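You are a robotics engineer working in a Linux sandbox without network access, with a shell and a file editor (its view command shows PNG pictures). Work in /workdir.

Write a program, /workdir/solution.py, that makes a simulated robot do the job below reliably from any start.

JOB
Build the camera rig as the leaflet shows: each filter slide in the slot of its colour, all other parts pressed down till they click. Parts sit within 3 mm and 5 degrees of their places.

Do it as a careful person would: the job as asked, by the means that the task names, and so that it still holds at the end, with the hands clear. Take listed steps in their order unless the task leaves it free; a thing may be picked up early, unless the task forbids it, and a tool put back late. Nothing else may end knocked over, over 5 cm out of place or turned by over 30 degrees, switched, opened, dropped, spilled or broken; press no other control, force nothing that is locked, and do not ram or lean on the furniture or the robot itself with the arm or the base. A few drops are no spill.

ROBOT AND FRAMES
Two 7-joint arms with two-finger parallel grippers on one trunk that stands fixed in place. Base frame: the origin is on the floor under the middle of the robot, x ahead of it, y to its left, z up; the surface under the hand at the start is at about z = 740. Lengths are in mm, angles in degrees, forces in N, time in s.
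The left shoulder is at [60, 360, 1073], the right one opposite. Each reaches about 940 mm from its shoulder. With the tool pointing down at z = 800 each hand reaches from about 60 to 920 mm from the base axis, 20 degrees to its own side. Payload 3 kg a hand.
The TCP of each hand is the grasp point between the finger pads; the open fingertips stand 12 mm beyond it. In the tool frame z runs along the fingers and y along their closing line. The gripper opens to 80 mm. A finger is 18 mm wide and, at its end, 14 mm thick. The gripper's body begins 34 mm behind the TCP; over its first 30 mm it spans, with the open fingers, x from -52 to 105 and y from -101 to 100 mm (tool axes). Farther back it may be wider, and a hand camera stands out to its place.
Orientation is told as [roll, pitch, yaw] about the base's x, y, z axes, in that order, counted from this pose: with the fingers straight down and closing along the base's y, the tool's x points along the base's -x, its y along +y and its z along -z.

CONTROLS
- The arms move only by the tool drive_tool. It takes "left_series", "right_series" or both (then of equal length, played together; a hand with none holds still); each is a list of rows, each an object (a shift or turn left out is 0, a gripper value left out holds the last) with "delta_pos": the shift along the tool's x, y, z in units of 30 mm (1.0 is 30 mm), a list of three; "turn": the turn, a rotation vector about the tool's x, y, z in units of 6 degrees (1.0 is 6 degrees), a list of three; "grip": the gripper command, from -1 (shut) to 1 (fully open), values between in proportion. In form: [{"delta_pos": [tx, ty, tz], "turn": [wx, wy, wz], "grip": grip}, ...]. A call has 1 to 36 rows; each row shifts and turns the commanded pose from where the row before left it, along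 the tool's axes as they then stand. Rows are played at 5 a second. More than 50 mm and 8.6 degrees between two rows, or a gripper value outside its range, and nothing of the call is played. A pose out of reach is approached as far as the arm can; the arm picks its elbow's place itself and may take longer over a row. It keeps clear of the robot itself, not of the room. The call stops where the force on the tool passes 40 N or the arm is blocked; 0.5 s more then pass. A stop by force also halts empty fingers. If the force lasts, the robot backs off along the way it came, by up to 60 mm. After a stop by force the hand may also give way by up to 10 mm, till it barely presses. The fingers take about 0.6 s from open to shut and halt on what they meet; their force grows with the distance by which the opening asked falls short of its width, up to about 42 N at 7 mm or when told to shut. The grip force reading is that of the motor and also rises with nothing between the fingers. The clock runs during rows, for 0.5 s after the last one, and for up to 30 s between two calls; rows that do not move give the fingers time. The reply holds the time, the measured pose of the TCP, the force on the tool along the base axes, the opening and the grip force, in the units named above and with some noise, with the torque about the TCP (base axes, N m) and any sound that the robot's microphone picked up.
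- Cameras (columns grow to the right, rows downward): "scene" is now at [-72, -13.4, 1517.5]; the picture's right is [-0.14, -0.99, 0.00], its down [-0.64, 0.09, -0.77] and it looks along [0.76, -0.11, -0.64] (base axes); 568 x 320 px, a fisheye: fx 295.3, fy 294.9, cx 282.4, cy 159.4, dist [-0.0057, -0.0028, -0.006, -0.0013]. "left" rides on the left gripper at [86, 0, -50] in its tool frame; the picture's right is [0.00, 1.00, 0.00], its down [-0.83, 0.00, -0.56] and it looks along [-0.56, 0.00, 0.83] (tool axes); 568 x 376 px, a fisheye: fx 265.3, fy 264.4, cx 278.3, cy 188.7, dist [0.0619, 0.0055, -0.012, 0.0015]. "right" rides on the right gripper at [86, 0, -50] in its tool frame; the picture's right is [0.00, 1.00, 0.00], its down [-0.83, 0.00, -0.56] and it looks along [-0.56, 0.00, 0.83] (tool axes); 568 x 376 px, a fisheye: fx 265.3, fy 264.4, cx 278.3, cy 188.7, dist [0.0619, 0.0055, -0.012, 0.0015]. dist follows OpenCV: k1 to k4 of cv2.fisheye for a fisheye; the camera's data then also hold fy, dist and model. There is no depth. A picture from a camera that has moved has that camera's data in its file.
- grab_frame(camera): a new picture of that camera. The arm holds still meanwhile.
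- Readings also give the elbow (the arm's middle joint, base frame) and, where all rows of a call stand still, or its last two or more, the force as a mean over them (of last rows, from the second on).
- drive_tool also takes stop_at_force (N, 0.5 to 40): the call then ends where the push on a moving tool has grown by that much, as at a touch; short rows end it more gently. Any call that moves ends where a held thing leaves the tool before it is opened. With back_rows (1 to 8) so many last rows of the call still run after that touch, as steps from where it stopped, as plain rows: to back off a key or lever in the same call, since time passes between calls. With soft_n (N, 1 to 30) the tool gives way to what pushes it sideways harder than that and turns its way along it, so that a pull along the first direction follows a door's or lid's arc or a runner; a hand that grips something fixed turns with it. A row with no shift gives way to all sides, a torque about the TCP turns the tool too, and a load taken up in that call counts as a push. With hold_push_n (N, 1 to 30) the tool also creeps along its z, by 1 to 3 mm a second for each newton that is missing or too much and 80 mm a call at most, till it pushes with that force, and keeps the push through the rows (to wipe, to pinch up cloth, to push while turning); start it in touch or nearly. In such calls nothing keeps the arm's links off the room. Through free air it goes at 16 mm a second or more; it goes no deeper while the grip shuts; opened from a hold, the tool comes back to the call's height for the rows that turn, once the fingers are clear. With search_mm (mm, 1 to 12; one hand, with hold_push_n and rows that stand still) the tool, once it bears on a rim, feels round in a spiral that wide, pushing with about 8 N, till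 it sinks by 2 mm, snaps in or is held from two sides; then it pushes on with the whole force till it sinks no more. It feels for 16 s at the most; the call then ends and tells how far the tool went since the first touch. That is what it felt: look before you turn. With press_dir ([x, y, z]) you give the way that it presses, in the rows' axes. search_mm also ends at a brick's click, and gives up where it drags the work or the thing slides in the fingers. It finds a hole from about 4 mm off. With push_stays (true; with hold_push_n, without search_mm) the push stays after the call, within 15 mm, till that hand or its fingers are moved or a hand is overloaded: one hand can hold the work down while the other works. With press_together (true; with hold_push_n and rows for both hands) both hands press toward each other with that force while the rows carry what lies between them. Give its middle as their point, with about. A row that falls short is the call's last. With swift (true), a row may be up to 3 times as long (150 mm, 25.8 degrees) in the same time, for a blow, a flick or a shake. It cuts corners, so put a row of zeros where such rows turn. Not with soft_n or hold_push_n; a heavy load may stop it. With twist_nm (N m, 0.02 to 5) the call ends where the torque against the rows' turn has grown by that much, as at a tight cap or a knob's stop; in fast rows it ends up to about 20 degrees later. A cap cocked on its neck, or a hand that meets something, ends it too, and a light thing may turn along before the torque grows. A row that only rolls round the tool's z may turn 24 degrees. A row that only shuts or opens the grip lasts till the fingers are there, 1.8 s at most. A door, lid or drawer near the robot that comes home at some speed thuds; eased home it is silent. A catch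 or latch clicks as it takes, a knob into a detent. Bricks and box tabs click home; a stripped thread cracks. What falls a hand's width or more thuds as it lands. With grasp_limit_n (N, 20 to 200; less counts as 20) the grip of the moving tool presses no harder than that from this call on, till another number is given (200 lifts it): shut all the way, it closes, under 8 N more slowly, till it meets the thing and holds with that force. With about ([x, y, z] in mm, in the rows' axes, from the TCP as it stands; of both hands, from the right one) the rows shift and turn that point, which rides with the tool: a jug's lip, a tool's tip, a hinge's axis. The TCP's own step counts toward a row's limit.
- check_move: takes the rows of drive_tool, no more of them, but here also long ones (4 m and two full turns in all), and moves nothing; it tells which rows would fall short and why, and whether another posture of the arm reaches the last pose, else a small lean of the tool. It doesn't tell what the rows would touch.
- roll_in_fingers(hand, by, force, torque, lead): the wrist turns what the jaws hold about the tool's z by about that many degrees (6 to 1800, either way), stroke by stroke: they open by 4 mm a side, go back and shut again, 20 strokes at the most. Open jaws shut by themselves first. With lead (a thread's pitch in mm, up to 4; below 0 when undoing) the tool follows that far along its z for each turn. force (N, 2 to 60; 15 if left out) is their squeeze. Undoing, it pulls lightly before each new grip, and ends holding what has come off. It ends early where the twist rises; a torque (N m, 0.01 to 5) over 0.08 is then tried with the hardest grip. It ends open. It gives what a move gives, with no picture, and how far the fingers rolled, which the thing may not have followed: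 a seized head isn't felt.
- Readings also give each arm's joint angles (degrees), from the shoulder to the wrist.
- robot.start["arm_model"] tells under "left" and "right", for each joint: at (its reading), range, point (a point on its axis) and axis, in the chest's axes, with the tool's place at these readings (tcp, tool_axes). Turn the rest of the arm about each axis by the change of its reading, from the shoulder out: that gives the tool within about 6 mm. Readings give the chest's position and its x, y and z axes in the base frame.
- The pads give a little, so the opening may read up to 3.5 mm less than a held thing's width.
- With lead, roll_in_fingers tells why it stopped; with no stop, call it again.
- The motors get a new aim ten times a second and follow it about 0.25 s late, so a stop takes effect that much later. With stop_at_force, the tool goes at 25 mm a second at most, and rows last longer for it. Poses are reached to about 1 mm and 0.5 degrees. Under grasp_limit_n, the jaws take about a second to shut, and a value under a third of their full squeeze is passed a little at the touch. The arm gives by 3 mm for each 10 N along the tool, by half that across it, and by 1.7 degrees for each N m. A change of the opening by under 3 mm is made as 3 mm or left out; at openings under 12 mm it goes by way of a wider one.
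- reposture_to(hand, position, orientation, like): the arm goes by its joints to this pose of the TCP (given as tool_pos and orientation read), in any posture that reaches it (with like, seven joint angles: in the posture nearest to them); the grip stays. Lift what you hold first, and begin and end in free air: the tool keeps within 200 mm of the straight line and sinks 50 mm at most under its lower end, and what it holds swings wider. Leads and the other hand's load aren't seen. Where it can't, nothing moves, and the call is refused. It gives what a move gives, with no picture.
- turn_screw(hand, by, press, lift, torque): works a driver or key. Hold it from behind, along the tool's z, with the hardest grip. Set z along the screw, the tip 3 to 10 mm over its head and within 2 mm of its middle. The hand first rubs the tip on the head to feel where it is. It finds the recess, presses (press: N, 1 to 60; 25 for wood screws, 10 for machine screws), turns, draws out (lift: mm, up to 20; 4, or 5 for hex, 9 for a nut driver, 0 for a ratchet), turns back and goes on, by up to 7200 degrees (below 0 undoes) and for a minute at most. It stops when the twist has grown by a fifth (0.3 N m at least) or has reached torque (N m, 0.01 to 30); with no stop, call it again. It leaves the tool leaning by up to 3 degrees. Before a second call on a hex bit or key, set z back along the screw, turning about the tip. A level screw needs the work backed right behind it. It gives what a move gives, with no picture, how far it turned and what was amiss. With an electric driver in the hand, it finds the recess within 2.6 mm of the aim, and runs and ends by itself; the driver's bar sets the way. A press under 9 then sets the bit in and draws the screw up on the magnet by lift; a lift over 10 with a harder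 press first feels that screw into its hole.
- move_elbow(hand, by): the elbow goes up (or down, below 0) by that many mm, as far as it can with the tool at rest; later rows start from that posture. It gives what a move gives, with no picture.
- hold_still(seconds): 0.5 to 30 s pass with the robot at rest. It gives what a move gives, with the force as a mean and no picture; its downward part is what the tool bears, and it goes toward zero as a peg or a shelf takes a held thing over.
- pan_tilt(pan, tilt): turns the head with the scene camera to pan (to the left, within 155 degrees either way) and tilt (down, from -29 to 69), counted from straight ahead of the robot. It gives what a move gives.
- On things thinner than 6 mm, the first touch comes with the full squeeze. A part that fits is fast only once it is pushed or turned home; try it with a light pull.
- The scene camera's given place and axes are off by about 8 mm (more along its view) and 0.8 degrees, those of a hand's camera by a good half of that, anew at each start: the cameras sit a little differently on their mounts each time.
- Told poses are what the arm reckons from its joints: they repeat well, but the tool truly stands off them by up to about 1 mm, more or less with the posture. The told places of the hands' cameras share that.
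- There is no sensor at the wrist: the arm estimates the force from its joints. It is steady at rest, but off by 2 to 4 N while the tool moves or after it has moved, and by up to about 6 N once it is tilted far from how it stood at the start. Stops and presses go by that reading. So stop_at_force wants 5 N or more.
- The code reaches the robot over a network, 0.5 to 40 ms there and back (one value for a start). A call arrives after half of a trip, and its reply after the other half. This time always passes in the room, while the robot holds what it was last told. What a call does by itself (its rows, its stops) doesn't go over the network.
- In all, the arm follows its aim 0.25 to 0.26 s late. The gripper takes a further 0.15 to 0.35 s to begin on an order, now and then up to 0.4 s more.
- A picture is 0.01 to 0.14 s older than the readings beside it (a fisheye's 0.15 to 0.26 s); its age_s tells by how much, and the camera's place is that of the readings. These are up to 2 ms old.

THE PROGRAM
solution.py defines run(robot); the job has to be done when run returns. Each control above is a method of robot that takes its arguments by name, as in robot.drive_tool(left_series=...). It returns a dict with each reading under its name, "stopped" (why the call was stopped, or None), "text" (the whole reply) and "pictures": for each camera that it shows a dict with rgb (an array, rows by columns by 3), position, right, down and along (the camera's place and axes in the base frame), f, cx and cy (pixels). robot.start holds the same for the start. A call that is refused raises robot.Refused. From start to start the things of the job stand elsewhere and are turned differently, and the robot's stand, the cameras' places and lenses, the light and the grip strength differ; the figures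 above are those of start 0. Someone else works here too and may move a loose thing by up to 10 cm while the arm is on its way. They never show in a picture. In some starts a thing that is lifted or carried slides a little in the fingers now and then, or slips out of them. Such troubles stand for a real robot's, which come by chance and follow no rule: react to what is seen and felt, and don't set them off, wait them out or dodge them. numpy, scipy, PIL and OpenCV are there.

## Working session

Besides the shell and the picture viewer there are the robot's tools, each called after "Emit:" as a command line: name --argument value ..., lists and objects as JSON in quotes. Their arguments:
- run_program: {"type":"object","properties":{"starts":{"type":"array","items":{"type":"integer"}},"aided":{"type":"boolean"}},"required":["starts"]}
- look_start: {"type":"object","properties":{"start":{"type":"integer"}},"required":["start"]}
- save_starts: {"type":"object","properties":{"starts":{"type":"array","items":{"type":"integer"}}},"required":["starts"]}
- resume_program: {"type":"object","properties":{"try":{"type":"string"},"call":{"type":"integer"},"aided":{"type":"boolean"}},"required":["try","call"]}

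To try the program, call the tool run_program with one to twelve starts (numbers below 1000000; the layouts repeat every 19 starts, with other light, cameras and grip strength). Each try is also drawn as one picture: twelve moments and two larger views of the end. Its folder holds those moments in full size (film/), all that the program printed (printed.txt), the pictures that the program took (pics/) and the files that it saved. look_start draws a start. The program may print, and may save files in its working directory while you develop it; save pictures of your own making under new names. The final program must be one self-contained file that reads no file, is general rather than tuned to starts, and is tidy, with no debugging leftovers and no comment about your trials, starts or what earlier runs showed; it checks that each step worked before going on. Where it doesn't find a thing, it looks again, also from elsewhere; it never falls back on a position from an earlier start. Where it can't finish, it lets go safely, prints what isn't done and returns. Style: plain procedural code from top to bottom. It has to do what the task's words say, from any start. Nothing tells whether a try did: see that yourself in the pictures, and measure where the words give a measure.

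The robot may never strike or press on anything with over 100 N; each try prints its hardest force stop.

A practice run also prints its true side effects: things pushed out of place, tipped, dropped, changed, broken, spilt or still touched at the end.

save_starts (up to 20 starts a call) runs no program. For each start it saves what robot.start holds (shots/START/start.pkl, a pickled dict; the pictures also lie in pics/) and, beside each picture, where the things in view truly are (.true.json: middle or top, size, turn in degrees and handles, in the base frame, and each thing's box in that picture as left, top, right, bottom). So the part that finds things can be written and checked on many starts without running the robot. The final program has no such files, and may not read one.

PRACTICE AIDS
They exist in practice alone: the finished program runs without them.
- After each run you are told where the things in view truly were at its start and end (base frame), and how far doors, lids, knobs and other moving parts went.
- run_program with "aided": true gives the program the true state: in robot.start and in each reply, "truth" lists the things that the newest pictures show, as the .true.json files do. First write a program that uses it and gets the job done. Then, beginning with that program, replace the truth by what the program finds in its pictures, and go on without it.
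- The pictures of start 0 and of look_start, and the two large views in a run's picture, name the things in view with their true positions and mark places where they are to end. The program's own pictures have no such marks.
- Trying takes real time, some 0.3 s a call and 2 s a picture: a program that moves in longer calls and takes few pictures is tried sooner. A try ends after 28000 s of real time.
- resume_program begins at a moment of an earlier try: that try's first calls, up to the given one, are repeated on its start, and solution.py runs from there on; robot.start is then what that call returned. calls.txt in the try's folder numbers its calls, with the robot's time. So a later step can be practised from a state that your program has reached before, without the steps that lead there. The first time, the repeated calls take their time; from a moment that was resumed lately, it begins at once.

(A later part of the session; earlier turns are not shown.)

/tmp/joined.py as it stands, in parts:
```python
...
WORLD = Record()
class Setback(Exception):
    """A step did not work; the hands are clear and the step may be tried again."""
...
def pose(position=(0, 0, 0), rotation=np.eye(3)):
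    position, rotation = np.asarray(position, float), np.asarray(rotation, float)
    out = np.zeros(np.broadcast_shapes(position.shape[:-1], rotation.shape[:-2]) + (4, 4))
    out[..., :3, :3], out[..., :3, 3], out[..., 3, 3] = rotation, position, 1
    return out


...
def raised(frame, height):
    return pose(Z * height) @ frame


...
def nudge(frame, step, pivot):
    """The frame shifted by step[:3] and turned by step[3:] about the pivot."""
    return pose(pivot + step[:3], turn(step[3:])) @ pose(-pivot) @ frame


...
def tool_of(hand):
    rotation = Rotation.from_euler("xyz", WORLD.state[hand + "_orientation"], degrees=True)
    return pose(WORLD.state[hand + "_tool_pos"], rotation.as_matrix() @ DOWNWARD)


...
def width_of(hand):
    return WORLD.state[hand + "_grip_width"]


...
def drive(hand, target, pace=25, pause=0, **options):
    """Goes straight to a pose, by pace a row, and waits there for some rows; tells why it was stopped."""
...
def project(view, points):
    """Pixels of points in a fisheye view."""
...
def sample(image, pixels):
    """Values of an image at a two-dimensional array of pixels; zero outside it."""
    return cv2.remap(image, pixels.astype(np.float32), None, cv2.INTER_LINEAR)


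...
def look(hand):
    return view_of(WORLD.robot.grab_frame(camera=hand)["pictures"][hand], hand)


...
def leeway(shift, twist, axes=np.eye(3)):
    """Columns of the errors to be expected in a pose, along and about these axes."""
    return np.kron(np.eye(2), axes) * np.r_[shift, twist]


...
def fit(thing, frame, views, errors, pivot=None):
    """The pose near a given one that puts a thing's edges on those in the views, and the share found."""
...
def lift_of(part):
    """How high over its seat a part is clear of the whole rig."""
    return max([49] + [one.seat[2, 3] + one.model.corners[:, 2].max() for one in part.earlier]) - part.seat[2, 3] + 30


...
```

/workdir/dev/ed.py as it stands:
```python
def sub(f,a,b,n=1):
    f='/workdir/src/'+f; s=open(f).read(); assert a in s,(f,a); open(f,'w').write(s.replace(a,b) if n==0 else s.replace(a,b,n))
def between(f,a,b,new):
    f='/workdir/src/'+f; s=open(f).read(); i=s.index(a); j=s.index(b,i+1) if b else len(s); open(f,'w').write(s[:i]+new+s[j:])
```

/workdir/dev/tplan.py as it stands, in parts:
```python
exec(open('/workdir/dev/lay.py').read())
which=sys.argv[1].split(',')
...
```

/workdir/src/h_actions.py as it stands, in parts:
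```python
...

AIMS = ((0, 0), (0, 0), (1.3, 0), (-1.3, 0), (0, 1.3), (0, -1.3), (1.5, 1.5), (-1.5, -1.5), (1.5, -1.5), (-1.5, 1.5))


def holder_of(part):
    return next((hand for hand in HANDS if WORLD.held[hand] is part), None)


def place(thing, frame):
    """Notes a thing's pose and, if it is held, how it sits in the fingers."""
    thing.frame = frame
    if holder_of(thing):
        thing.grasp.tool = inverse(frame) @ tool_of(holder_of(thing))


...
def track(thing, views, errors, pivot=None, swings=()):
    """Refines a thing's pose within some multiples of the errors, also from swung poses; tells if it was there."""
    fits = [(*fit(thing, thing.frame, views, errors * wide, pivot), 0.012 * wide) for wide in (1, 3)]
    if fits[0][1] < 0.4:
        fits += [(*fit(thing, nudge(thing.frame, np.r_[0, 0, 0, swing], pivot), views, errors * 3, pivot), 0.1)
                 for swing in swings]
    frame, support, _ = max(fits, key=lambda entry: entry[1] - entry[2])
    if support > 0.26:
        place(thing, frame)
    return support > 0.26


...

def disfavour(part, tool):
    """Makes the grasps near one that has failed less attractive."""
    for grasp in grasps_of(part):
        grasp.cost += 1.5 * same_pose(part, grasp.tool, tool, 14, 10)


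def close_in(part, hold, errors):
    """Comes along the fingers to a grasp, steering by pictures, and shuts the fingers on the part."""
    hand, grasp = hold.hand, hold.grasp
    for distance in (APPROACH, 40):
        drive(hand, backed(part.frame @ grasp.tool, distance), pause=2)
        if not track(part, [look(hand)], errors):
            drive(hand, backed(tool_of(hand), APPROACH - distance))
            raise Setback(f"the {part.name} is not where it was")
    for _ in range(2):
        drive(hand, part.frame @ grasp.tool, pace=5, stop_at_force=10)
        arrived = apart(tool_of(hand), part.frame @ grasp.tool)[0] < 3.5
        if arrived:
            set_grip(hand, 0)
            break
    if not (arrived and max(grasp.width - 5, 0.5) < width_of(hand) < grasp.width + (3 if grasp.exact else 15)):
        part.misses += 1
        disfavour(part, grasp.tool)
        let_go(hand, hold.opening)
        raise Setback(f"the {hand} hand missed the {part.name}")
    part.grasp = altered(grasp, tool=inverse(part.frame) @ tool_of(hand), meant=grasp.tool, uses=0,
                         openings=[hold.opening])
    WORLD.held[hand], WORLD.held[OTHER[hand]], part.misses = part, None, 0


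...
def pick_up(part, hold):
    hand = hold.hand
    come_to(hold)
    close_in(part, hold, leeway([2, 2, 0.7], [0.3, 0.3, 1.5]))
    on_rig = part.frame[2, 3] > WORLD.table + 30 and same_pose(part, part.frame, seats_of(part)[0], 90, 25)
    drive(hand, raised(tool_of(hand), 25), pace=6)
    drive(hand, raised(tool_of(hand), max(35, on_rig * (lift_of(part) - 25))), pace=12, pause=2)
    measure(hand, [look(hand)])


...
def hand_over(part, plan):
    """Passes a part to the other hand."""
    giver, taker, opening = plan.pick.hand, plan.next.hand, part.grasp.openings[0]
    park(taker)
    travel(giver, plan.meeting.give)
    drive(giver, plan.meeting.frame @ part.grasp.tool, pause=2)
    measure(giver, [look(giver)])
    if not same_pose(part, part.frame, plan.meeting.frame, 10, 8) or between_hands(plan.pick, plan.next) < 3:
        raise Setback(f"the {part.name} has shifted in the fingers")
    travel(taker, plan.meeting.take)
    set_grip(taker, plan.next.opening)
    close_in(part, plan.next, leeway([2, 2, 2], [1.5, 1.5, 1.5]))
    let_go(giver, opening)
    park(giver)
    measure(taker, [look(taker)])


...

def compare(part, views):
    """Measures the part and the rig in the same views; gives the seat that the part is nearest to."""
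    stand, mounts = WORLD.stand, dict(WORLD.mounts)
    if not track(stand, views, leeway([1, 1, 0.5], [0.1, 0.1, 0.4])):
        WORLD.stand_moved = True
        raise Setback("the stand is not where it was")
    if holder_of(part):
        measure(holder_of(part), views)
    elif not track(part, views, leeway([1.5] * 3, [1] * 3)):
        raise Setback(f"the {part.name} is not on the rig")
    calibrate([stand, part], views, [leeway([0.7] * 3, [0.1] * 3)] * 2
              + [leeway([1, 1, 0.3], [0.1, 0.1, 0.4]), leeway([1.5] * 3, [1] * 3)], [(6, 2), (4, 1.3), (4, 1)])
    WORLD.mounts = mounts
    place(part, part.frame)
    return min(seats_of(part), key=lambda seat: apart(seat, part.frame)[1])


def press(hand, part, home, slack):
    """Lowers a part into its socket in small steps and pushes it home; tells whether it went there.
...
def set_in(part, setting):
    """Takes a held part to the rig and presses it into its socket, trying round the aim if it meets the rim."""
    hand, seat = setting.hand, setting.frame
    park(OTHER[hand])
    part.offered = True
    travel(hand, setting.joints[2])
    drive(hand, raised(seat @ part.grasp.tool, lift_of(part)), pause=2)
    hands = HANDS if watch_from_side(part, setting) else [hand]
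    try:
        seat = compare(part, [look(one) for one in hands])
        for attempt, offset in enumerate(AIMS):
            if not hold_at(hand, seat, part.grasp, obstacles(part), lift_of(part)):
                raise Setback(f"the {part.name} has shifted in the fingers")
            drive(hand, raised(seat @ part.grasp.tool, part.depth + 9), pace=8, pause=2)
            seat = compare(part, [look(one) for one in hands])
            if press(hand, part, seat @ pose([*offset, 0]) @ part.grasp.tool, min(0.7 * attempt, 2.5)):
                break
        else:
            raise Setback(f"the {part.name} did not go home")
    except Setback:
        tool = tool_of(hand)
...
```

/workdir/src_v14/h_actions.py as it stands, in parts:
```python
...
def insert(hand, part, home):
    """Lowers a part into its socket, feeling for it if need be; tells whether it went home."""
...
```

```bash
cd /workdir; cat src/f_finding.py
```

```text
# ---------------------------------------------------------------- finding things

DOUBTS = (0, 0.04, 0.08, 0.12, 0.16)  # by how much less a match may score, search after search


def level_grid(middle, cell, count):
    """A level square of points, count cells to each side of the middle."""
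    return middle + np.insert(np.indices((2 * count + 1,) * 2).transpose(1, 2, 0) - count, 2, 0, 2) * cell


def seen_at(view, points, cell, scene, telling=np.ones(4)):
    """A view's telling looks at a level grid of points, and which of them are fit to judge by.

    Unfit are those on the robot, those against the floor and those where the scene may look alike or stands in front.
    """
    eye, pixels = view.frame[:3, 3], project(view, points)
    sight = (points - eye).reshape(-1, 3)
    depth, colour = render(scene, eye, unit(sight))
    hidden = np.isfinite(depth) & ((depth < np.linalg.norm(sight, axis=1)) | (looks_of(colour) @ telling > 0.1)
                                   | (telling[0] > 0))
    beyond = eye + sight * (WORLD.table - eye[2]) / sight[0, 2]
    hidden |= (inland(beyond) < 0) & (beyond[:, 0] < 950)
    hidden = cv2.dilate(hidden.reshape(points.shape[:2]).astype(np.uint8), np.ones((3, 3)))
    known = (sample(view.valid, pixels) > 0.99) & (hidden == 0)
    blur = 0.35 * cell * view.focal[0] / np.linalg.norm(sight.mean(0))
    return sample(cv2.GaussianBlur(view.looks, (0, 0), blur), pixels) * known[..., None] * telling, known


def likeness(thing, frames, views, cells=30, shifts=0):
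    """How like the views (0 to 1) a thing looks at each pose and each level shift; and those shifts."""
    model, cell, half = thing.model, thing.model.size / cells, int(1.4 * cells)
    points = level_grid(np.mean([carry(frame, model.middle) for frame in frames], 0), cell, half + shifts)
    inner = points[shifts:len(points) - shifts, shifts:len(points) - shifts]
    match, total, margin = 0, 1e-6, np.ones((cells // 4 * 2 + 1,) * 2)
    for view in views:
        seen, known = seen_at(view, points, cell, others(thing), thing.telling)
        rays = unit(inner - view.frame[:3, 3]).reshape(-1, 3)
        depth, colour = map(np.array, zip(*[cast(model, frame, view.frame[:3, 3], rays) for frame in frames]))
        inside = np.isfinite(depth).astype(np.float32)
        wanted = looks_of(colour) * thing.telling * inside[..., None]
        around = np.array([cv2.dilate(one.reshape(inner.shape[:2]), margin).ravel() for one in inside])
        layers = np.dstack([seen, 0.9 * known + 0.1, (seen ** 2).sum(2)]).astype(np.float32)
        windows = sliding_window_view(layers, inner.shape[:2], (0, 1)).reshape(-1, 6, len(rays))
        match += 2 * wanted.transpose(0, 2, 1).reshape(len(frames), -1) @ windows[:, :4].reshape(len(windows), -1).T
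        total += (wanted ** 2).sum(2) @ windows[:, 4].T + around @ windows[:, 5].T
    return match / total, level_grid(0, cell, shifts).reshape(-1, 3)


def views_on(point, size, views, count):
    """The views that show the surroundings of a point best."""
    def worth(view):
        sight = point - view.frame[:3, 3]
        shown = sample(view.valid, project(view, level_grid(point, size / 3, 3))).mean()
        return shown ** 2 * -unit(sight)[2] / np.linalg.norm(sight)

    ranked = sorted(views, key=worth, reverse=True)
    return [view for view in ranked[:count] if worth(view) > 0.2 * worth(ranked[0])]


def table_map(views, telling=np.ones(4), height=8):
    """A grid of points over the table, the mean looks of each, and whether any view shows it."""
    points = level_grid(np.array([700, 0, WORLD.table + height]), 8.0, 95)
    marks, counts = 0, 0
    for view in views:
        seen, known = seen_at(view, points, 8.0, others(), telling)
        known &= unit(points - view.frame[:3, 3])[..., 2] < -0.5
        marks, counts = marks + np.linalg.norm(seen, axis=2) * known, counts + known
    return points, marks / np.maximum(counts, 1), counts > 0


def outline_table(views):
    """Notes the table's outline: the hull of the largest bright patch."""
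    WORLD.outline = np.array([[1, 0, -1010.0]])
    points, marks, shown = table_map(views)
    bright = np.uint8(shown & (marks < 0.03) & (inland(points) > 0))
    labels = cv2.connectedComponents(cv2.erode(bright, np.ones((3, 3))))[1]
    WORLD.outline = ConvexHull(points[labels == np.bincount(labels[labels > 0]).argmax()][:, :2]).equations


def inland(points):
    """How far points lie within the table's outline."""
    return -(points[..., :2] @ WORLD.outline[:, :2].T + WORLD.outline[:, 2]).max(-1)


def blots(thing, views):
    """Places on the table that have a thing's colours and belong to no known thing."""
    points, marks, _ = table_map(views, thing.telling, 40 if thing.slide else 8)
    marks *= inland(points) > 0
    peaks = cv2.GaussianBlur(marks, (0, 0), 2.2) - cv2.GaussianBlur(marks, (0, 0), 10)
    found = []
    while peaks.max() > (0.06 if thing.slide else 0.12) and len(found) < 24:
        found.append(points.reshape(-1, 3)[peaks.argmax()])
        peaks[np.linalg.norm(points - found[-1], axis=2) < 60] = 0
    return found


def guesses_at(thing, views, place, count, step):
    """Likeness and pose for each way of resting near a place, by the views that show it best."""
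    shown = views_on(place, thing.model.size, views, count)
    frames = [pose([*place[:2], WORLD.table], turn(Z * yaw)) @ rest
              for rest in thing.rests for yaw in range(0, 360, step)]
    if not shown:
        return [(0, frames[0])]
    scores, shifts = likeness(thing, frames, shown, 12, 12)
    return [(score.max(), pose(shifts[score.argmax()]) @ frame) for score, frame in zip(scores, frames)]


def propped(thing, frame):
    """Poses near a resting one in which a thing leans on another."""
    twists = [lean * turn(Z * bearing) @ X for lean in (12, 26) for bearing in range(0, 360, 60)]
    return [lowered(thing.model, nudge(frame, np.r_[0, 0, 0, twist], carry(frame, thing.model.middle)))
            for twist in twists]


def greenness(frame, views):
    """How green the views are where a battery at this pose has its band, which alone tells its top from its foot."""
    total = 0
    for view, side in itertools.product(views, (-1, 1)):
        band = carry(frame, np.array([(x, 26 * side, z) for x in range(-10, 11, 5) for z in (59, 61, 63)]))
        facing = max(unit(view.frame[:3, 3] - band[7]) @ frame[:3, 1] * side, 0)
        total += facing * sample(view.smooth * view.valid[..., None], project(view, band)[None]).mean((0, 1)) @ [-1, 2, -1]
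    return total


def find(thing, views, places, doubt=0):
    """Looks for a thing resting near any of these places and, if it is there, notes its pose."""
    if len(places) > 3:
        places = sorted(places, key=lambda place: -max(score for score, _ in guesses_at(thing, views, place, 2, 40)))
    guesses = sorted((guess for place in places[:3] for guess in guesses_at(thing, views, place, 3, 12)),
                     key=lambda guess: -guess[0])
    starts, results, cell = [], [], thing.model.size / 12
    for score, frame in guesses:
        if len(starts) == 8 or score < max(guesses[0][0] - 0.14, 0.35) - doubt:
            break
        if not any(same_pose(thing, frame, earlier, 3 * cell, 26) for earlier in starts):
            starts.append(frame)
    trials = [(frame, 1.5) for frame in starts + [thing.last] if frame is not None]
    if thing.fallen:
        trials += [(frame, 6) for start in starts[:2] for frame in propped(thing, start)]
    for frame, tilt in trials:
        shown = views_on(carry(frame, thing.model.middle), thing.model.size, views, 4)
        frame, support = fit(thing, frame, shown, leeway([0.6 * cell, 0.6 * cell, 3], [tilt, tilt, 5]))
        like = likeness(thing, [frame], shown)[0].item() if shown else 0
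        if like + support > thing.sure - doubt:
            results.append((3 * like + support - tilt / 50, frame))
    if not results:
        return False
    thing.frame = max(results, key=lambda result: result[0])[1]
    if thing.name == "battery":
        shown = views_on(middle_of(thing), thing.model.size, views, 4)
        ends = thing.frame, thing.frame @ pose(2 * thing.model.middle, turn(180 * X))
        thing.frame = max(ends, key=lambda frame: greenness(frame, shown))
    return True


def same_pose(thing, one, two, distance, angle):
    """Whether two poses of a thing are this near to each other, or its twin's is."""
    return any(np.all(np.array(apart(one, two @ pose(rotation=turn(Z * half)), thing.model.middle)) < (distance, angle))
               for half in ((0, 180) if thing.twin else (0,)))


def aimed(point, distance, bearing, dip):
    """The tool's pose whose camera looks at a point, clear of the fingers, along a bearing and down by dip."""
    tilt = turn(Z * bearing) @ turn(Y * (dip - 68))
    sight = turn(Z * bearing) @ turn(Y * dip) @ X
    return pose(point - distance * sight, tilt @ DOWNWARD) @ pose(-LENS)


def look_from(hand, tools, other_arm=None):
    """A view from the first of these poses that an empty hand reaches easily, or None."""
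    things, refusals = obstacles(), 0
    other_arm = arm_of(OTHER[hand]) if other_arm is None else other_arm
    for tool in tools:
        if WORLD.held[hand] or refusals == 6:
            break
        way = hand_room(tool, 80, things) > 30 and stance(hand, [tool], things, other_arm)
        if way and way.cost < 5 and arm_room(balls_of(hand, way.joints[0]), RADII, things, other_arm) > 25:
            try:
                travel(hand, way.joints[0])
            except NoWay:
                refusals += 1
                continue
            if width_of(hand) < 70:
                set_grip(hand, 80)
            drive(hand, tool, pause=2)
            return look(hand)
    return None


def look_around(hand, point, distance, bearings):
    """Views of a point from about these bearings, counted from the shoulder's."""
    views = [look_from(hand, [aimed(point, distance + farther, bearing_of(hand, point) + bearing * share, dip)
                              for farther in (0, 60, 140) for share in (1, 0.7, 0.4) for dip in (58, 70, 46)])
             for bearing in bearings]
    return [view for view in views if view]


def sweep(height):
    """Views of the whole table from above, by each hand over its own half."""
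    views = []
    for hand, side in zip(HANDS, (1, -1)):
        park(OTHER[hand])
        for x, y, bearing, dip in ((520, 400, 0, 80), (820, 330, 0, 72), (800, 40, -30, 70), (500, 100, -80, 76)):
            point = np.array([x, y * side, WORLD.table])
            views.append(look_from(hand, [aimed(point, height, bearing * side, dip - less) for less in (0, 8, 16)]))
    return [view for view in views if view]


def find_holder(views):
    """Fits the holder under the slides that stand in it."""
    holder = WORLD.holder
    frames = [part.frame @ pose([x, 0, -4.5]) for part in WORLD.parts for x in (-24, 24)
              if part.slide and part.frame is not None and abs(part.frame[2, 3] - WORLD.table - 4.5) < 8
              and part.frame[2, 2] > 0.95]
    fits = [fit(holder, frame, views_on(frame[:3, 3], 60, views, 4), leeway([2, 2, 1], [1, 1, 2])) for frame in frames]
    holder.frame = max(fits, key=lambda result: result[1], default=(holder.frame,))[0]


def find_missing(views, doubt=0):
    """Looks in these views for each thing whose place is not known: the stand, the slides, the large ones."""
    if WORLD.stand.frame is None:
        find(WORLD.stand, views, blots(WORLD.stand, views), doubt)
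    for part in sorted(WORLD.parts, key=lambda part: (not part.slide, -part.model.size)):
        if part.frame is None and not part.built:
            if not part.slide and WORLD.holder.frame is None:
                find_holder(views)
            find(part, views, blots(part, views), doubt)


def learn_tones(views):
    """Finds for each camera the power that gives the stand its known grey."""
    points = level_grid(middle_of(WORLD.stand), 6.0, 25)
    for hand in HANDS:
        powers = [1.0]
        for view in (view for view in views if view.hand == hand):
            eye = view.frame[:3, 3]
            seen = sample(view.plain.mean(2) * view.valid, project(view, points)).ravel()
            wanted = render([(WORLD.stand.model, WORLD.stand.frame)], eye, unit(points - eye).reshape(-1, 3))[1].mean(1)
            kept = (seen > 0.1) & (seen < 0.85) & (np.abs(wanted - np.mean(GREY)) < 0.02)
            powers += list(np.log(wanted[kept]) / np.log(seen[kept]))
        WORLD.tones[hand] = float(np.clip(np.median(powers), 0.85, 1.7))
    for view in views:
        retone(view)


def survey():
    """Finds the table, the stand and the leaflet, learns how the cameras sit, then finds the parts."""
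    stand, leaflet, views = WORLD.stand, WORLD.leaflet, []
    for height, doubt in zip((450, 400, 520, 430), DOUBTS):
        views += sweep(height)
        outline_table(views)
        if all([thing.frame is not None or find(thing, views, blots(thing, views), doubt)
                for thing in (stand, leaflet)]):
            break
    if stand.frame is None:
        raise Setback("the stand is not to be seen")
    prints, leaflet.model = leaflet.model, model_of(easel_solids(), 8)
    for hand in HANDS[::-1]:
        park(OTHER[hand])
        views += look_around(hand, middle_of(stand), 300, (-80, 0, 80))
    calibrate([stand], views, [leeway([5] * 3, [0.6] * 3)] * 2 + [leeway([20] * 3, [3] * 3)],
              [(18, 2), (14, 2), (6, 2), (5, 1.5), (4, 1), (4, 1)])
    WORLD.table = stand.frame[2, 3]
    learn_tones(views)
    if leaflet.frame is not None:
        leaflet.frame = fit(altered(leaflet, model=prints), leaflet.frame, views, leeway([5, 5, 2], [0.5, 0.5, 1]))[0]
    find_missing(views)
    for doubt in DOUBTS[1:]:
        if any(part.frame is None for part in WORLD.parts):
            find_missing(sweep(RANDOM.uniform(380, 450)), doubt)
```

```bash
cd /workdir; cat src/g_planning.py; cat dev/hook.py dev/mk.sh dev/ed.py
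```

```text
# ---------------------------------------------------------------- planning

APPROACH = 90


def openings_for(part, tool, width):
    """The openings at which the gripper clears a part that is this wide between the fingers."""
    skin = carry(inverse(tool), part.model.skin)
    return [opening for opening in (min(round(width) + 22, 80), min(round(width) + 11, 80))
            if gap(gripper_of(opening), skin).min() > 2.5]


def grasps_of(part):
    """All ways to hold a part: the tool's pose in the part's frame, and the openings that clear the part."""
    if part.grasps is None:
        part.grasps = []
        for site, flip in itertools.product(part.sites, (1, -1)):
            lever = np.linalg.norm(np.cross(part.heart - site.point, site.axis))
            for angle in range(-min(site.fan, 165), site.fan + 1, 15):
                along, across = turn(site.axis * angle) @ site.toward, site.axis * flip
                for back in (0, 3):
                    tool = pose(site.point - back * along, np.c_[np.cross(across, along), across, along])
                    skin = carry(inverse(tool), part.model.skin) + np.array([[3, 0, -2], [-3, 0, -2]])[:, None]
                    openings = openings_for(part, tool, site.width)
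                    if openings and gap(gripper_of(round(site.width) + 4), skin).min() > 0.5:
                        part.grasps.append(Record(tool=tool, width=site.width, openings=openings, firm=site.firm,
                                                  exact=True, cost=site.cost + (lever / 40) ** 2 + back / 6))
                        break
    return part.grasps


def skewed_grasps(part):
    """Grasps turned about the upright. They reach farther, but serve only to fetch a resting part nearer."""
    found = []
    for grasp, skew in itertools.product(grasps_of(part), (-36, -24, -12, 12, 24, 36)):
        tool = nudge(grasp.tool, np.r_[0, 0, 0, part.frame[2, :3] * skew], grasp.tool[:3, 3])
        openings = part.frame[2] @ tool[:, 2] < -0.45 and openings_for(part, tool, grasp.width + abs(skew) / 2)
        if openings:
            found.append(altered(grasp, tool=tool, openings=openings, exact=False,
                                 cost=grasp.cost + 1 + abs(skew) / 18))
    return found


def hold_at(hand, frame, grasp, things, lift):
    """How well a hand can hold a part at a pose, come and go along its fingers, and lift it; or None."""
    tool = frame @ grasp.tool
    if tool[2, 2] > -0.45:
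        return None
    room, opening = max((min(hand_room(tool, opening, things), 9), opening) for opening in grasp.openings)
    in_hand = any(part and part.grasp is grasp for part in WORLD.held.values())
    way = room > (0.3 if in_hand else 2.2) and stance(hand, [backed(tool, APPROACH), tool, raised(tool, lift)], things)
    if not way:
        return None
    cost = way.cost + grasp.cost + 4 * (1 + tool[2, 2]) + 3 / max(room - 1, 1) + 0.5 * (opening < grasp.width + 15)
    return Record(hand=hand, frame=frame, grasp=grasp, opening=opening, joints=way.joints, cost=cost)


def picks_of(part, grasps, things):
    """The holds in which a resting part can be taken; a grasp too deep for the table is made shallower."""
    found = []
    for grasp in grasps:
        tool = part.frame @ grasp.tool
        lowest = carry(tool, gripper_of(grasp.openings[-1]).corners)[:, 2].min() - WORLD.table
        lack = np.clip(1.4 - lowest, 0, 12)
        grasp = altered(grasp, tool=pose(lack * part.frame[2, :3]) @ grasp.tool, cost=grasp.cost + lack / 6)
        found += [hold_at(hand, part.frame, grasp, things, 60) for hand in HANDS]
    return sorted(filter(None, found), key=lambda hold: hold.cost)


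def picks_in_turn(part):
    """The holds, good enough to carry a part, that are open when its turn has come."""
    return [pick for pick in picks_of(part, grasps_of(part), obstacles_in_turn(part)) if pick.cost < 7]


def fingertips_on(part):
    """Ways to set the shut fingertips well inside the top of a part that lies low, told as grasps."""
    heart = carry(part.frame, part.heart)
    eye = heart + 5000 * Z
    rays = unit(level_grid(heart, 3.0, 15).reshape(-1, 3) - eye)
    tops = eye + rays * np.minimum(cast(part.model, part.frame, eye, rays)[0], 6000)[:, None]
    inside = cv2.distanceTransform(np.uint8(tops[:, 2] > tops[:, 2].max() - 3).reshape(31, 31), cv2.DIST_L2, 3)
    point = tops[(np.minimum(inside.ravel(), 4) - np.linalg.norm(tops - heart, axis=1) / 30).argmax()]
    rotations = [turn(Z * bearing) @ turn(-Y * lean) @ turn(Z * roll) @ DOWNWARD
                 for bearing in range(0, 360, 15) for lean in (2, 12, 25, 38) for roll in (0, 180)]
    tools = [pose(point, rotation) @ pose([9 * np.sign(rotation[2, 0]), 0, -12]) for rotation in rotations]
    return [Record(tool=inverse(part.frame) @ tool, width=0, openings=[0], exact=False, cost=1)
            for tool in tools if point[2] < WORLD.table + 60]


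def outlying(point):
    """How far a point lies from the part of the table where the arms work easily."""
    return np.linalg.norm(point[:2] - np.clip(point[:2], (420, -360), (600, 360)))


def effort(part, frame):
    """What it would cost to take a part up from a pose, counting how far out that lies."""
    picks = picks_of(altered(part, frame=frame), grasps_of(part), obstacles(part))
    return min([pick.cost for pick in picks] + [10]) + outlying(carry(frame, part.model.middle)) / 40


def hauls_of(part):
    """Holds, each with a pull, that draw a resting part over the table to a better place; the best first."""
    things, skin, pulls = obstacles(part), carry(part.frame, part.model.skin), []
    for bearing, length in itertools.product(range(0, 360, 15), (40, 70, 100, 140)):
        steps = np.linspace(0.15, 1, 6)[:, None] * length * (turn(Z * bearing) @ X)
        room = things.query(skin + steps[:, None])[0].min(1)
        if room.min() > min(6, things.query(skin)[0].min()) and inland(skin + steps[-1]).min() > 40:
            pulls.append((100 / room[-1] + outlying(middle_of(part) + steps[-1]) / 40 + RANDOM.uniform(0, 0.7), steps))
    holds = picks_of(part, grasps_of(part) + skewed_grasps(part) + fingertips_on(part), things)[:14]
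    found, now = [], effort(part, part.frame)
    for cost, steps in sorted(pulls, key=lambda pull: pull[0]):
        for hold in sorted(holds, key=lambda hold: hold.cost + RANDOM.uniform(0, 1)):
            tools = pose(steps) @ part.frame @ hold.grasp.tool
            if (all(hand_room(raised(tool, 6), hold.opening, things) > 5 for tool in tools)
                    and stance(hold.hand, tools[[0, 2, 5]], things)):
                gain = now - effort(part, pose(steps[-1]) @ part.frame)
                found.append(altered(hold, pull=steps[-1], gain=gain, cost=hold.cost + cost - gain))
                break
        if len(found) == 8:
            break
    return sorted(found, key=lambda haul: haul.cost)


def seats_of(part):
    """The poses in which a part is built in."""
    return [WORLD.stand.frame @ part.seat @ pose(rotation=turn(Z * half)) for half in (0, 180)[:1 + part.twin]]


def lift_of(part):
    """How high over its seat a part is clear of the whole rig."""
    return max([49] + [one.seat[2, 3] + one.model.corners[:, 2].max() for one in part.earlier]) - part.seat[2, 3] + 30


def between_hands(one, two):
    """Least distance between two grippers that hold one part."""
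    return min(gap(gripper_of(a.opening), carry(inverse(a.grasp.tool) @ b.grasp.tool, gripper_of(b.opening).skin)).min()
               for a, b in ((one, two), (two, one)))


def crowding(one, two):
    """The cost of two holds on one part being near to each other."""
    room = between_hands(one, two)
    return 12 / room if room >= 5 else np.inf


def free_spots(part, radius):
    """Points of the table before the robot, the emptiest and most central first."""
    spots = level_grid(np.array([560, 0, WORLD.table]), 40.0, 8).reshape(-1, 3)
    room = np.minimum(cKDTree(obstacles(part).data[:, :2]).query(spots[:, :2])[0], inland(spots) - 40)
    cost = np.maximum(radius - room, 0) / 25 + ((spots - [520, 0, WORLD.table]) ** 2).sum(1) / 220 ** 2
    return [(spots[i], room[i]) for i in np.argsort(cost)]


def meeting_of(part, give, take, things):
    """A pose in the air, low over a free spot, at which a part passes well from one hold to the other; or None."""
    inward = [unit([0.25, -np.sign(SHOULDERS[hold.hand][1]) * 0.7, -0.67]) for hold in (give, take)]
    facing = Rotation.align_vectors(np.vstack([inward, X * 0.01]), [give.grasp.tool[:3, 2], take.grasp.tool[:3, 2],
                                                                    X * 0.01])[0].as_matrix()
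    spots, found = free_spots(part, 90)[:12], []
    for trial in range(60):
        spot, height = spots[RANDOM.integers(len(spots))][0], RANDOM.uniform(110, 200 + 2 * trial)
        rotation = turn(RANDOM.normal(size=3) * [12, 30, 15] * min(trial / 10, 1.5)) @ facing
        frame = pose(spot + Z * height, rotation) @ pose(-part.model.middle)
        ways, other_arm = [], None
        for hold in (give, take):
            tool = frame @ hold.grasp.tool
            way = stance(hold.hand, [tool, backed(tool, APPROACH)], things, other_arm)
            if not way or hand_room(tool, 80, things) < 30:
                break
            ways.append(way)
            other_arm = arm_of(hold.hand, way.joints)
        if len(ways) == 2 and things.query(carry(frame, part.model.corners))[0].min() > 40:
            found.append(Record(frame=frame, give=ways[0].joints[0], take=ways[1].joints[1],
                                cost=ways[0].cost + ways[1].cost + height / 150))
        if len(found) == 8:
            break
    return min(found, key=lambda meeting: meeting.cost, default=None)


def passing(part, gives, takes, things, best=None):
    """The best way to pass a part from one of these holds to one of those, if it beats the best so far."""
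    pairs = [(give.cost + take.cost + 5, give, take) for give in gives for take in takes if give.hand != take.hand]
    meetings = 0
    for cost, give, take in sorted(pairs, key=lambda pair: pair[0]):
        if meetings > (8 if best else 30) or (best and cost > best.cost - 0.3):
            break
        cost += crowding(give, take)
        if cost < (best.cost if best else np.inf):
            meeting, meetings = meeting_of(part, give, take, things), meetings + 1
            cost += max(meeting.cost - 3, 0) if meeting else np.inf
        if cost < (best.cost if best else np.inf):
            best = Record(pick=give, next=take, meeting=meeting, cost=cost)
    return best


def route(part, picks):
    """The best way from one of these holds to the part's seat, or None.

    It leads there directly, or by way of the other hand, or else by way of the other hand and back.
    """
    if not picks:
        return None
    things, seats, lift = obstacles_in_turn(part), seats_of(part), lift_of(part)
    pairs = [(pick, hold_at(pick.hand, seat, pick.grasp, things, lift)) for pick in picks for seat in seats
             if pick.grasp.firm]
    best = min((Record(pick=pick, next=setting, meeting=None, cost=pick.cost + setting.cost)
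                for pick, setting in pairs if setting), key=lambda plan: plan.cost, default=None)
    settings = [hold_at(hand, seats[0], grasp, things, lift)
                for hand in HANDS for grasp in grasps_of(part) if grasp.firm]
    settings = sorted(filter(None, settings), key=lambda hold: hold.cost)
    best = passing(part, picks, settings, things, best)
    if best:
        return best
    relays = [Record(hand=hand, grasp=grasp, opening=grasp.openings[0])
              for hand in {OTHER[pick.hand] for pick in picks} for grasp in grasps_of(part)]
    for relay in relays:
        onward = [setting for setting in settings if setting.hand != relay.hand][:6]
        relay.cost = relay.grasp.cost + 5 + min((one.cost + crowding(relay, one) for one in onward), default=np.inf)
    return passing(part, picks[:8], [relay for relay in relays if relay.cost < 20], things)


def resting_place(part, hand):
    """The hold in which to put a held part on a free spot, so that it lies well for the rig; or None."""
    things, holds = obstacles(part), []
    rests = [(rest, 0) for rest in part.rests if carry(rest, part.heart)[2] < 40]
    for rotation in (part.frame[:3, :3], DOWNWARD @ part.grasp.tool[:3, :3].T):
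        rest = lowered(part.model, pose(-rotation @ part.model.middle, rotation))
        rests.append((raised(rest, -WORLD.table), 20))
    for (spot, room), (rest, cost), yaw in itertools.product(free_spots(part, 130)[:36:3], rests, range(0, 360, 30)):
        frame = pose(spot + 3 * Z, turn(Z * yaw)) @ rest
        tipping = np.degrees(np.arccos(min(frame[2, :3] @ part.frame[2, :3], 1)))
        if room > part.model.size + 10 and (part.grasp.exact or tipping < 20 or cost):
            hold = hold_at(hand, frame, part.grasp, things, 60)
            holds += [altered(hold, cost=hold.cost + cost + tipping / 30 + 150 / room)] if hold else []
    holds.sort(key=lambda hold: hold.cost + RANDOM.uniform(0, 1.5))
    for hold in holds[:12]:
        held_at, part.frame = part.frame, raised(hold.frame, -3)
        plan = route(part, picks_in_turn(part))
        part.frame, hold.cost = held_at, hold.cost + (plan.cost if plan else 15)
        if plan and plan.cost < 12 and hold.cost < 28:
            return hold
    return min(holds[:12], key=lambda hold: hold.cost, default=None)


# ---- development hooks
import pickle, time, sys, traceback
np.set_printoptions(precision=1,suppress=True,linewidth=200)
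WASHELD=set(); IMS=[]; TRUTH={}; NCALL=[0]; VIEWS=[]
def _note(r):
    for t in r.get('truth') or []:
        o=TRUTH.get(t['name']); TRUTH[t['name']]=t
        mine=[NAMES[p.name] for p in WORLD.held.values() if p]
        if o and 'yaw' in t and t['name'] not in mine and t['name'] not in WASHELD and (np.linalg.norm(np.subtract(o['centre'],t['centre']))>2.5 or abs(o['yaw']-t['yaw'])%358>2):
            print('   #%d MOVED'%NCALL[0],t['name'],o['centre'],o['yaw'],o['tilt'],'->',t['centre'],t['yaw'],t['tilt'])
        if t['name'] not in mine: WASHELD.discard(t['name'])
_call=call
def call(method,**a):
    NCALL[0]+=1
    if NCALL[0]>1500: raise RuntimeError('too many calls')
    WASHELD.update(NAMES[p.name] for p in WORLD.held.values() if p)
    try: r=_call(method,**a); s=WORLD.state
    except WORLD.robot.Refused as e:
        print('   #%d REFUSED'%NCALL[0],e,a['hand'],joints_of(a['hand']),'->',np.array(a['like']),'other',joints_of(OTHER[a['hand']])); raise
    except Setback:
        print('   #%d t%.0f LOST in %s'%(NCALL[0],WORLD.state['clock'],method),[tool_of(h)[:3,3] for h in HANDS],[l for l in WORLD.state['text'].split('\n') if 'heard' in l]); raise
    if method=='reposture_to' and np.abs(joints_of(a['hand'])-a['like']).max()>8: print('   #%d POSTURE'%NCALL[0],joints_of(a['hand']),np.array(a['like']))
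    opts={k:v for k,v in a.items() if not k.endswith('series') and k not in('position','orientation','like','hand','press_dir')}
    hand=a.get('hand') or ('left' if 'left_series' in a else 'right')
    rows=a.get(hand+'_series',[{}])
    snd=[l for l in s['text'].split('\n') if not l.startswith(('left_','right_','clock','chest','head','truth')) and 'joints allow' not in l]
    if opts or r or 'grip' in rows[0] or 'heard' in s['text'] or (len(rows)==3 and rows[1:]==[{},{}] and 'turn' not in rows[0]):
        print('   #%d t%.0f %s %s %s %s pos %s F %s T %s w %.1f g %.0f | %s'%(NCALL[0],s['clock'],hand,method,opts,'grip' if 'grip' in rows[0] else '',np.array(s[hand+'_tool_pos']),np.array(s[hand+'_contact_force']),np.array(s[hand+'_torque'])*100,s[hand+'_grip_width'],s[hand+'_grasp_force'],' '.join(snd).split('; the commanded')[0][:260]))
    return r
def look(hand):
    NCALL[0]+=1
    r=WORLD.robot.grab_frame(camera=hand); _note(r)
    v=view_of(r['pictures'][hand],hand); v.n=NCALL[0]
    return v
def _err(t,f=None):
    f=t.frame if f is None else f
    if f is None or NAMES[t.name] not in TRUTH: return ''
    tr=TRUTH[NAMES[t.name]]
    return 'err %s tilt %s'%(carry(f,t.model.middle if t.name!='stand' else np.array([0,0,24.5]))-tr['centre'],tr['tilt'])
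_fit=fit; LAST=[]
def fit(*a,**k):
    LAST.append(_fit(*a,**k)); return LAST[-1]
def _snap(view,things,text):
    im=overlay(view,things,1).copy(); cv2.putText(im,'%d %s'%(view.n,text),(5,368),0,0.6,(255,255,0),2)
    IMS[:]=[i for i in IMS if i[0]!=view.n]+[(view.n,im)]
_track=track
def track(thing,views,*a):
    f0=thing.frame; LAST.clear(); r=_track(thing,views,*a); f=thing.frame
    W='W'+'+'.join('%.0f'%visible_edges(thing.model,f,v,others(thing)).weight.sum() for v in views)
    print('   #%d track %s %s %s d %s %s %s'%(views[-1].n,''.join(v.hand[0] for v in views),thing.name,'/'.join('%.2f'%s for _,s in LAST)+' '+W,carry(f,thing.model.middle)-carry(f0,thing.model.middle),turn_of(f[:3,:3]@f0[:3,:3].T),_err(thing,f)))
    for v in views: _snap(v,[thing],thing.name)
    return r
_calibrate=calibrate
def calibrate(things,views,*a):
    m=dict(WORLD.mounts); _calibrate(things,views,*a)
    print('   calib',*[t.name+' '+_err(t) for t in things],*[WORLD.mounts[h]-m[h] for h in HANDS])
    if len(things)>1:
        for v in views: _snap(v,things,'both')
_likeness=likeness; LK=[]
def likeness(thing,frames,*a):
    r=_likeness(thing,frames,*a)
    if len(a)==1: LK.append(r[0].item()+LAST[-1][1])
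    return r
_press=press
def press(hand,part,home,slack):
    r=_press(hand,part,home,slack); print('   press',part.name,r,'height %.1f'%(tool_of(hand)[2,3]-home[2,3])); return r
_sits=sits
def sits(part,views):
    r=_sits(part,views); print('off',part.name,r,inverse(WORLD.stand.frame)@part.frame[:,3]); return r
_find=find
def find(thing,views,places,*a):
    LK.clear(); r=_find(thing,views,places,*a); WORLD.scores=sorted(LK,reverse=True)
    if r and thing.fallen:
        for v in views[-2:]: _snap(v,[thing],'fallen '+thing.name)
    print('   #%d find %s %s %s %d places %s %s'%(NCALL[0],thing.name,r,'/'.join('%.2f'%x for x in WORLD.scores[:3]),len(places),middle_of(thing) if r else '',_err(thing) if r else '')); return r
_route=route
def route(part,picks):
    r=_route(part,picks)
    d=lambda h:'%s %s o%d c%.1f'%(h.hand,h.grasp.tool[:3,3].round(),h.opening,h.cost)
    print('   route',part.name,len(picks),*(['cost %.1f'%r.cost,d(r.pick),'->',d(r.next),'tilt %.0f'%np.degrees(np.arccos(-r.next.grasp.tool[2,2].clip(-1,1)))] if r else ['NONE'])); return r
def _named(f):
    def g(part,*a):
        print('   #%d t%.0f >> %s %s'%(NCALL[0],WORLD.state['clock'],f.__name__,part.name)); return f(part,*a)
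    return g
for _n in 'pick_up put_down draw_near fetch hand_over set_in locate'.split(): globals()[_n]=_named(globals()[_n])
_run=run
import builtins
_LOG=open('log.txt','w')
def print(*a,**k):
    builtins.print(*a,file=_LOG,flush=True)
    if not str(a[0]).startswith('   '): builtins.print(*a)
def run(robot):
    try: _run(robot)
    except BaseException: print(traceback.format_exc()[-900:])
    print('clock',WORLD.state['clock'],'calls',NCALL[0],'cpu',time.process_time())
    for k in range(0,len(IMS),12): sheet([i for _,i in IMS[k:k+12]],3,'sheet%d.jpg'%(k//12))
cd /workdir; cat src/*.py dev/common.py dev/hook.py $@ > solution.py; python3 -m py_compile solution.py
def sub(f,a,b,n=1):
    f='/workdir/src/'+f; s=open(f).read(); assert a in s,(f,a); open(f,'w').write(s.replace(a,b) if n==0 else s.replace(a,b,n))
def between(f,a,b,new):
    f='/workdir/src/'+f; s=open(f).read(); i=s.index(a); j=s.index(b,i+1) if b else len(s); open(f,'w').write(s[:i]+new+s[j:])
```

```bash
cd /workdir; cat > /tmp/e1.py <<'EOF'
import sys; sys.path.insert(0,'/workdir/dev')
from ed import *
H='h_actions.py'
sub(H,'''(1.5, -1.5), (-1.5, 1.5))
''','''(1.5, -1.5), (-1.5, 1.5))
READILY, WARILY = 0.025, 0.15  # by how much a pose far from the expected one has to fit better to be believed
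''')
between(H,'def track(','def disfavour(','''def track(thing, views, errors, reluctance=READILY, widening=3, pivot=None, swings=()):
    """Refines a thing's pose within the errors, or the widened ones, also from swung poses; tells if it was there."""
    wide = errors * widening
    fits = [(*fit(thing, thing.frame, views, errors, pivot), 0),
            (*fit(thing, thing.frame, views, wide, pivot), reluctance)]
    if fits[0][1] < 0.4:
        fits += [(*fit(thing, nudge(thing.frame, np.r_[0, 0, 0, swing], pivot), views, wide, pivot), reluctance + 0.065)
                 for swing in swings]
    frame, support, _ = max(fits, key=lambda entry: entry[1] - entry[2] * (fits[0][1] > 0.26))
    if support > 0.26:
        place(thing, frame)
    return support > 0.26


def measure(hand, views, reluctance=READILY):
    """Finds how the part sits in the fingers, between which it may have slid or swung."""
    part, tool = WORLD.held[hand], tool_of(hand)
    swings = np.outer((-40, -27, -14, 14, 27, 40), tool[:3, 1])
    if abs(width_of(hand) - part.grasp.width) > 8 or not any(
            track(part, views, leeway([slid, 0.8, slid], [0.6, 2, 0.6], tool[:3, :3]), reluctance,
                  (3, 1.5, 3, 1.5, 3, 1.5), tool[:3, 3], swings) for slid in (1.5, 4.5)):
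        part.grasp.exact = False
        raise Setback(f"the {part.name} cannot be made out in the fingers")


''')
sub(H,'''def close_in(part, hold, errors):
    """Comes along the fingers to a grasp, steering by pictures, and shuts the fingers on the part."""
    hand, grasp = hold.hand, hold.grasp
''','''def close_in(part, hold):
    """Comes along the fingers to a grasp, steering by pictures, and shuts the fingers on the part."""
    hand, grasp, giver = hold.hand, hold.grasp, holder_of(part)
    errors = leeway([2] * 3, [1.5] * 3) if giver else leeway([2, 2, 0.7], [0.3, 0.3, 1.5])
''')
sub(H,'''        if not track(part, [look(hand)], errors):
''','''        if not any(track(part, [look(one)], errors, WARILY if giver else READILY) for one in (hand, giver) if one):
''')
sub(H,'close_in(part, hold, leeway([2, 2, 0.7], [0.3, 0.3, 1.5]))','close_in(part, hold)',0)
sub(H,'close_in(part, plan.next, leeway([2, 2, 2], [1.5, 1.5, 1.5]))','close_in(part, plan.next)')
sub(H,'def compare(part, views):','def compare(part, views, reluctance=READILY):')
sub(H,'measure(holder_of(part), views)','measure(holder_of(part), views, reluctance)')
sub(H,'''        seat = compare(part, [look(one) for one in hands])
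        for attempt, offset in enumerate(AIMS):
            if not hold_at''','''        for attempt, offset in enumerate(AIMS):
            seat = compare(part, [look(one) for one in hands])
            if not hold_at''')
sub(H,'''            seat = compare(part, [look(one) for one in hands])
            if press(hand, part, seat @ pose([*offset, 0]) @ part.grasp.tool, min(0.7 * attempt, 2.5)):
                break
''','''            seat = compare(part, [look(one) for one in hands], WARILY)
            if press(hand, part, seat @ pose([*offset, 0]) @ part.grasp.tool, min(0.7 * attempt, 2.5)):
                break
            drive(hand, raised(seat @ part.grasp.tool, lift_of(part)), pace=8, pause=2)
''')
sub('f_finding.py','''        total += facing * sample(view.smooth * view.valid[..., None], project(view, band)[None]).mean((0, 1)) @ [-1, 2, -1]
''','''        colour = sample(view.smooth * view.valid[..., None], project(view, band)[None]).mean((0, 1))
        total += facing * colour @ [-1, 2, -1]
''')
EOF
python3 /tmp/e1.py; awk 'length>120{print FILENAME": "FNR}' src/*.py; sed -n '/^def track/,/^def measure/p' src/h_actions.py
```

```text
def track(thing, views, errors, reluctance=READILY, widening=3, pivot=None, swings=()):
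    """Refines a thing's pose within the errors, or the widened ones, also from swung poses; tells if it was there."""
    wide = errors * widening
    fits = [(*fit(thing, thing.frame, views, errors, pivot), 0),
            (*fit(thing, thing.frame, views, wide, pivot), reluctance)]
    if fits[0][1] < 0.4:
        fits += [(*fit(thing, nudge(thing.frame, np.r_[0, 0, 0, swing], pivot), views, wide, pivot), reluctance + 0.065)
                 for swing in swings]
    frame, support, _ = max(fits, key=lambda entry: entry[1] - entry[2] * (fits[0][1] > 0.26))
    if support > 0.26:
        place(thing, frame)
    return support > 0.26


def measure(hand, views, reluctance=READILY):
```

```bash
cd /workdir; python3 - <<'EOF'
import sys; sys.path.insert(0,'/workdir/dev')
from ed import *
sub('h_actions.py','entry[1] - entry[2] * (fits[0][1] > 0.26))','entry[1] - entry[2])')
EOF
sh dev/mk.sh; cp -r src src_v23
```

```text
(no output)
```

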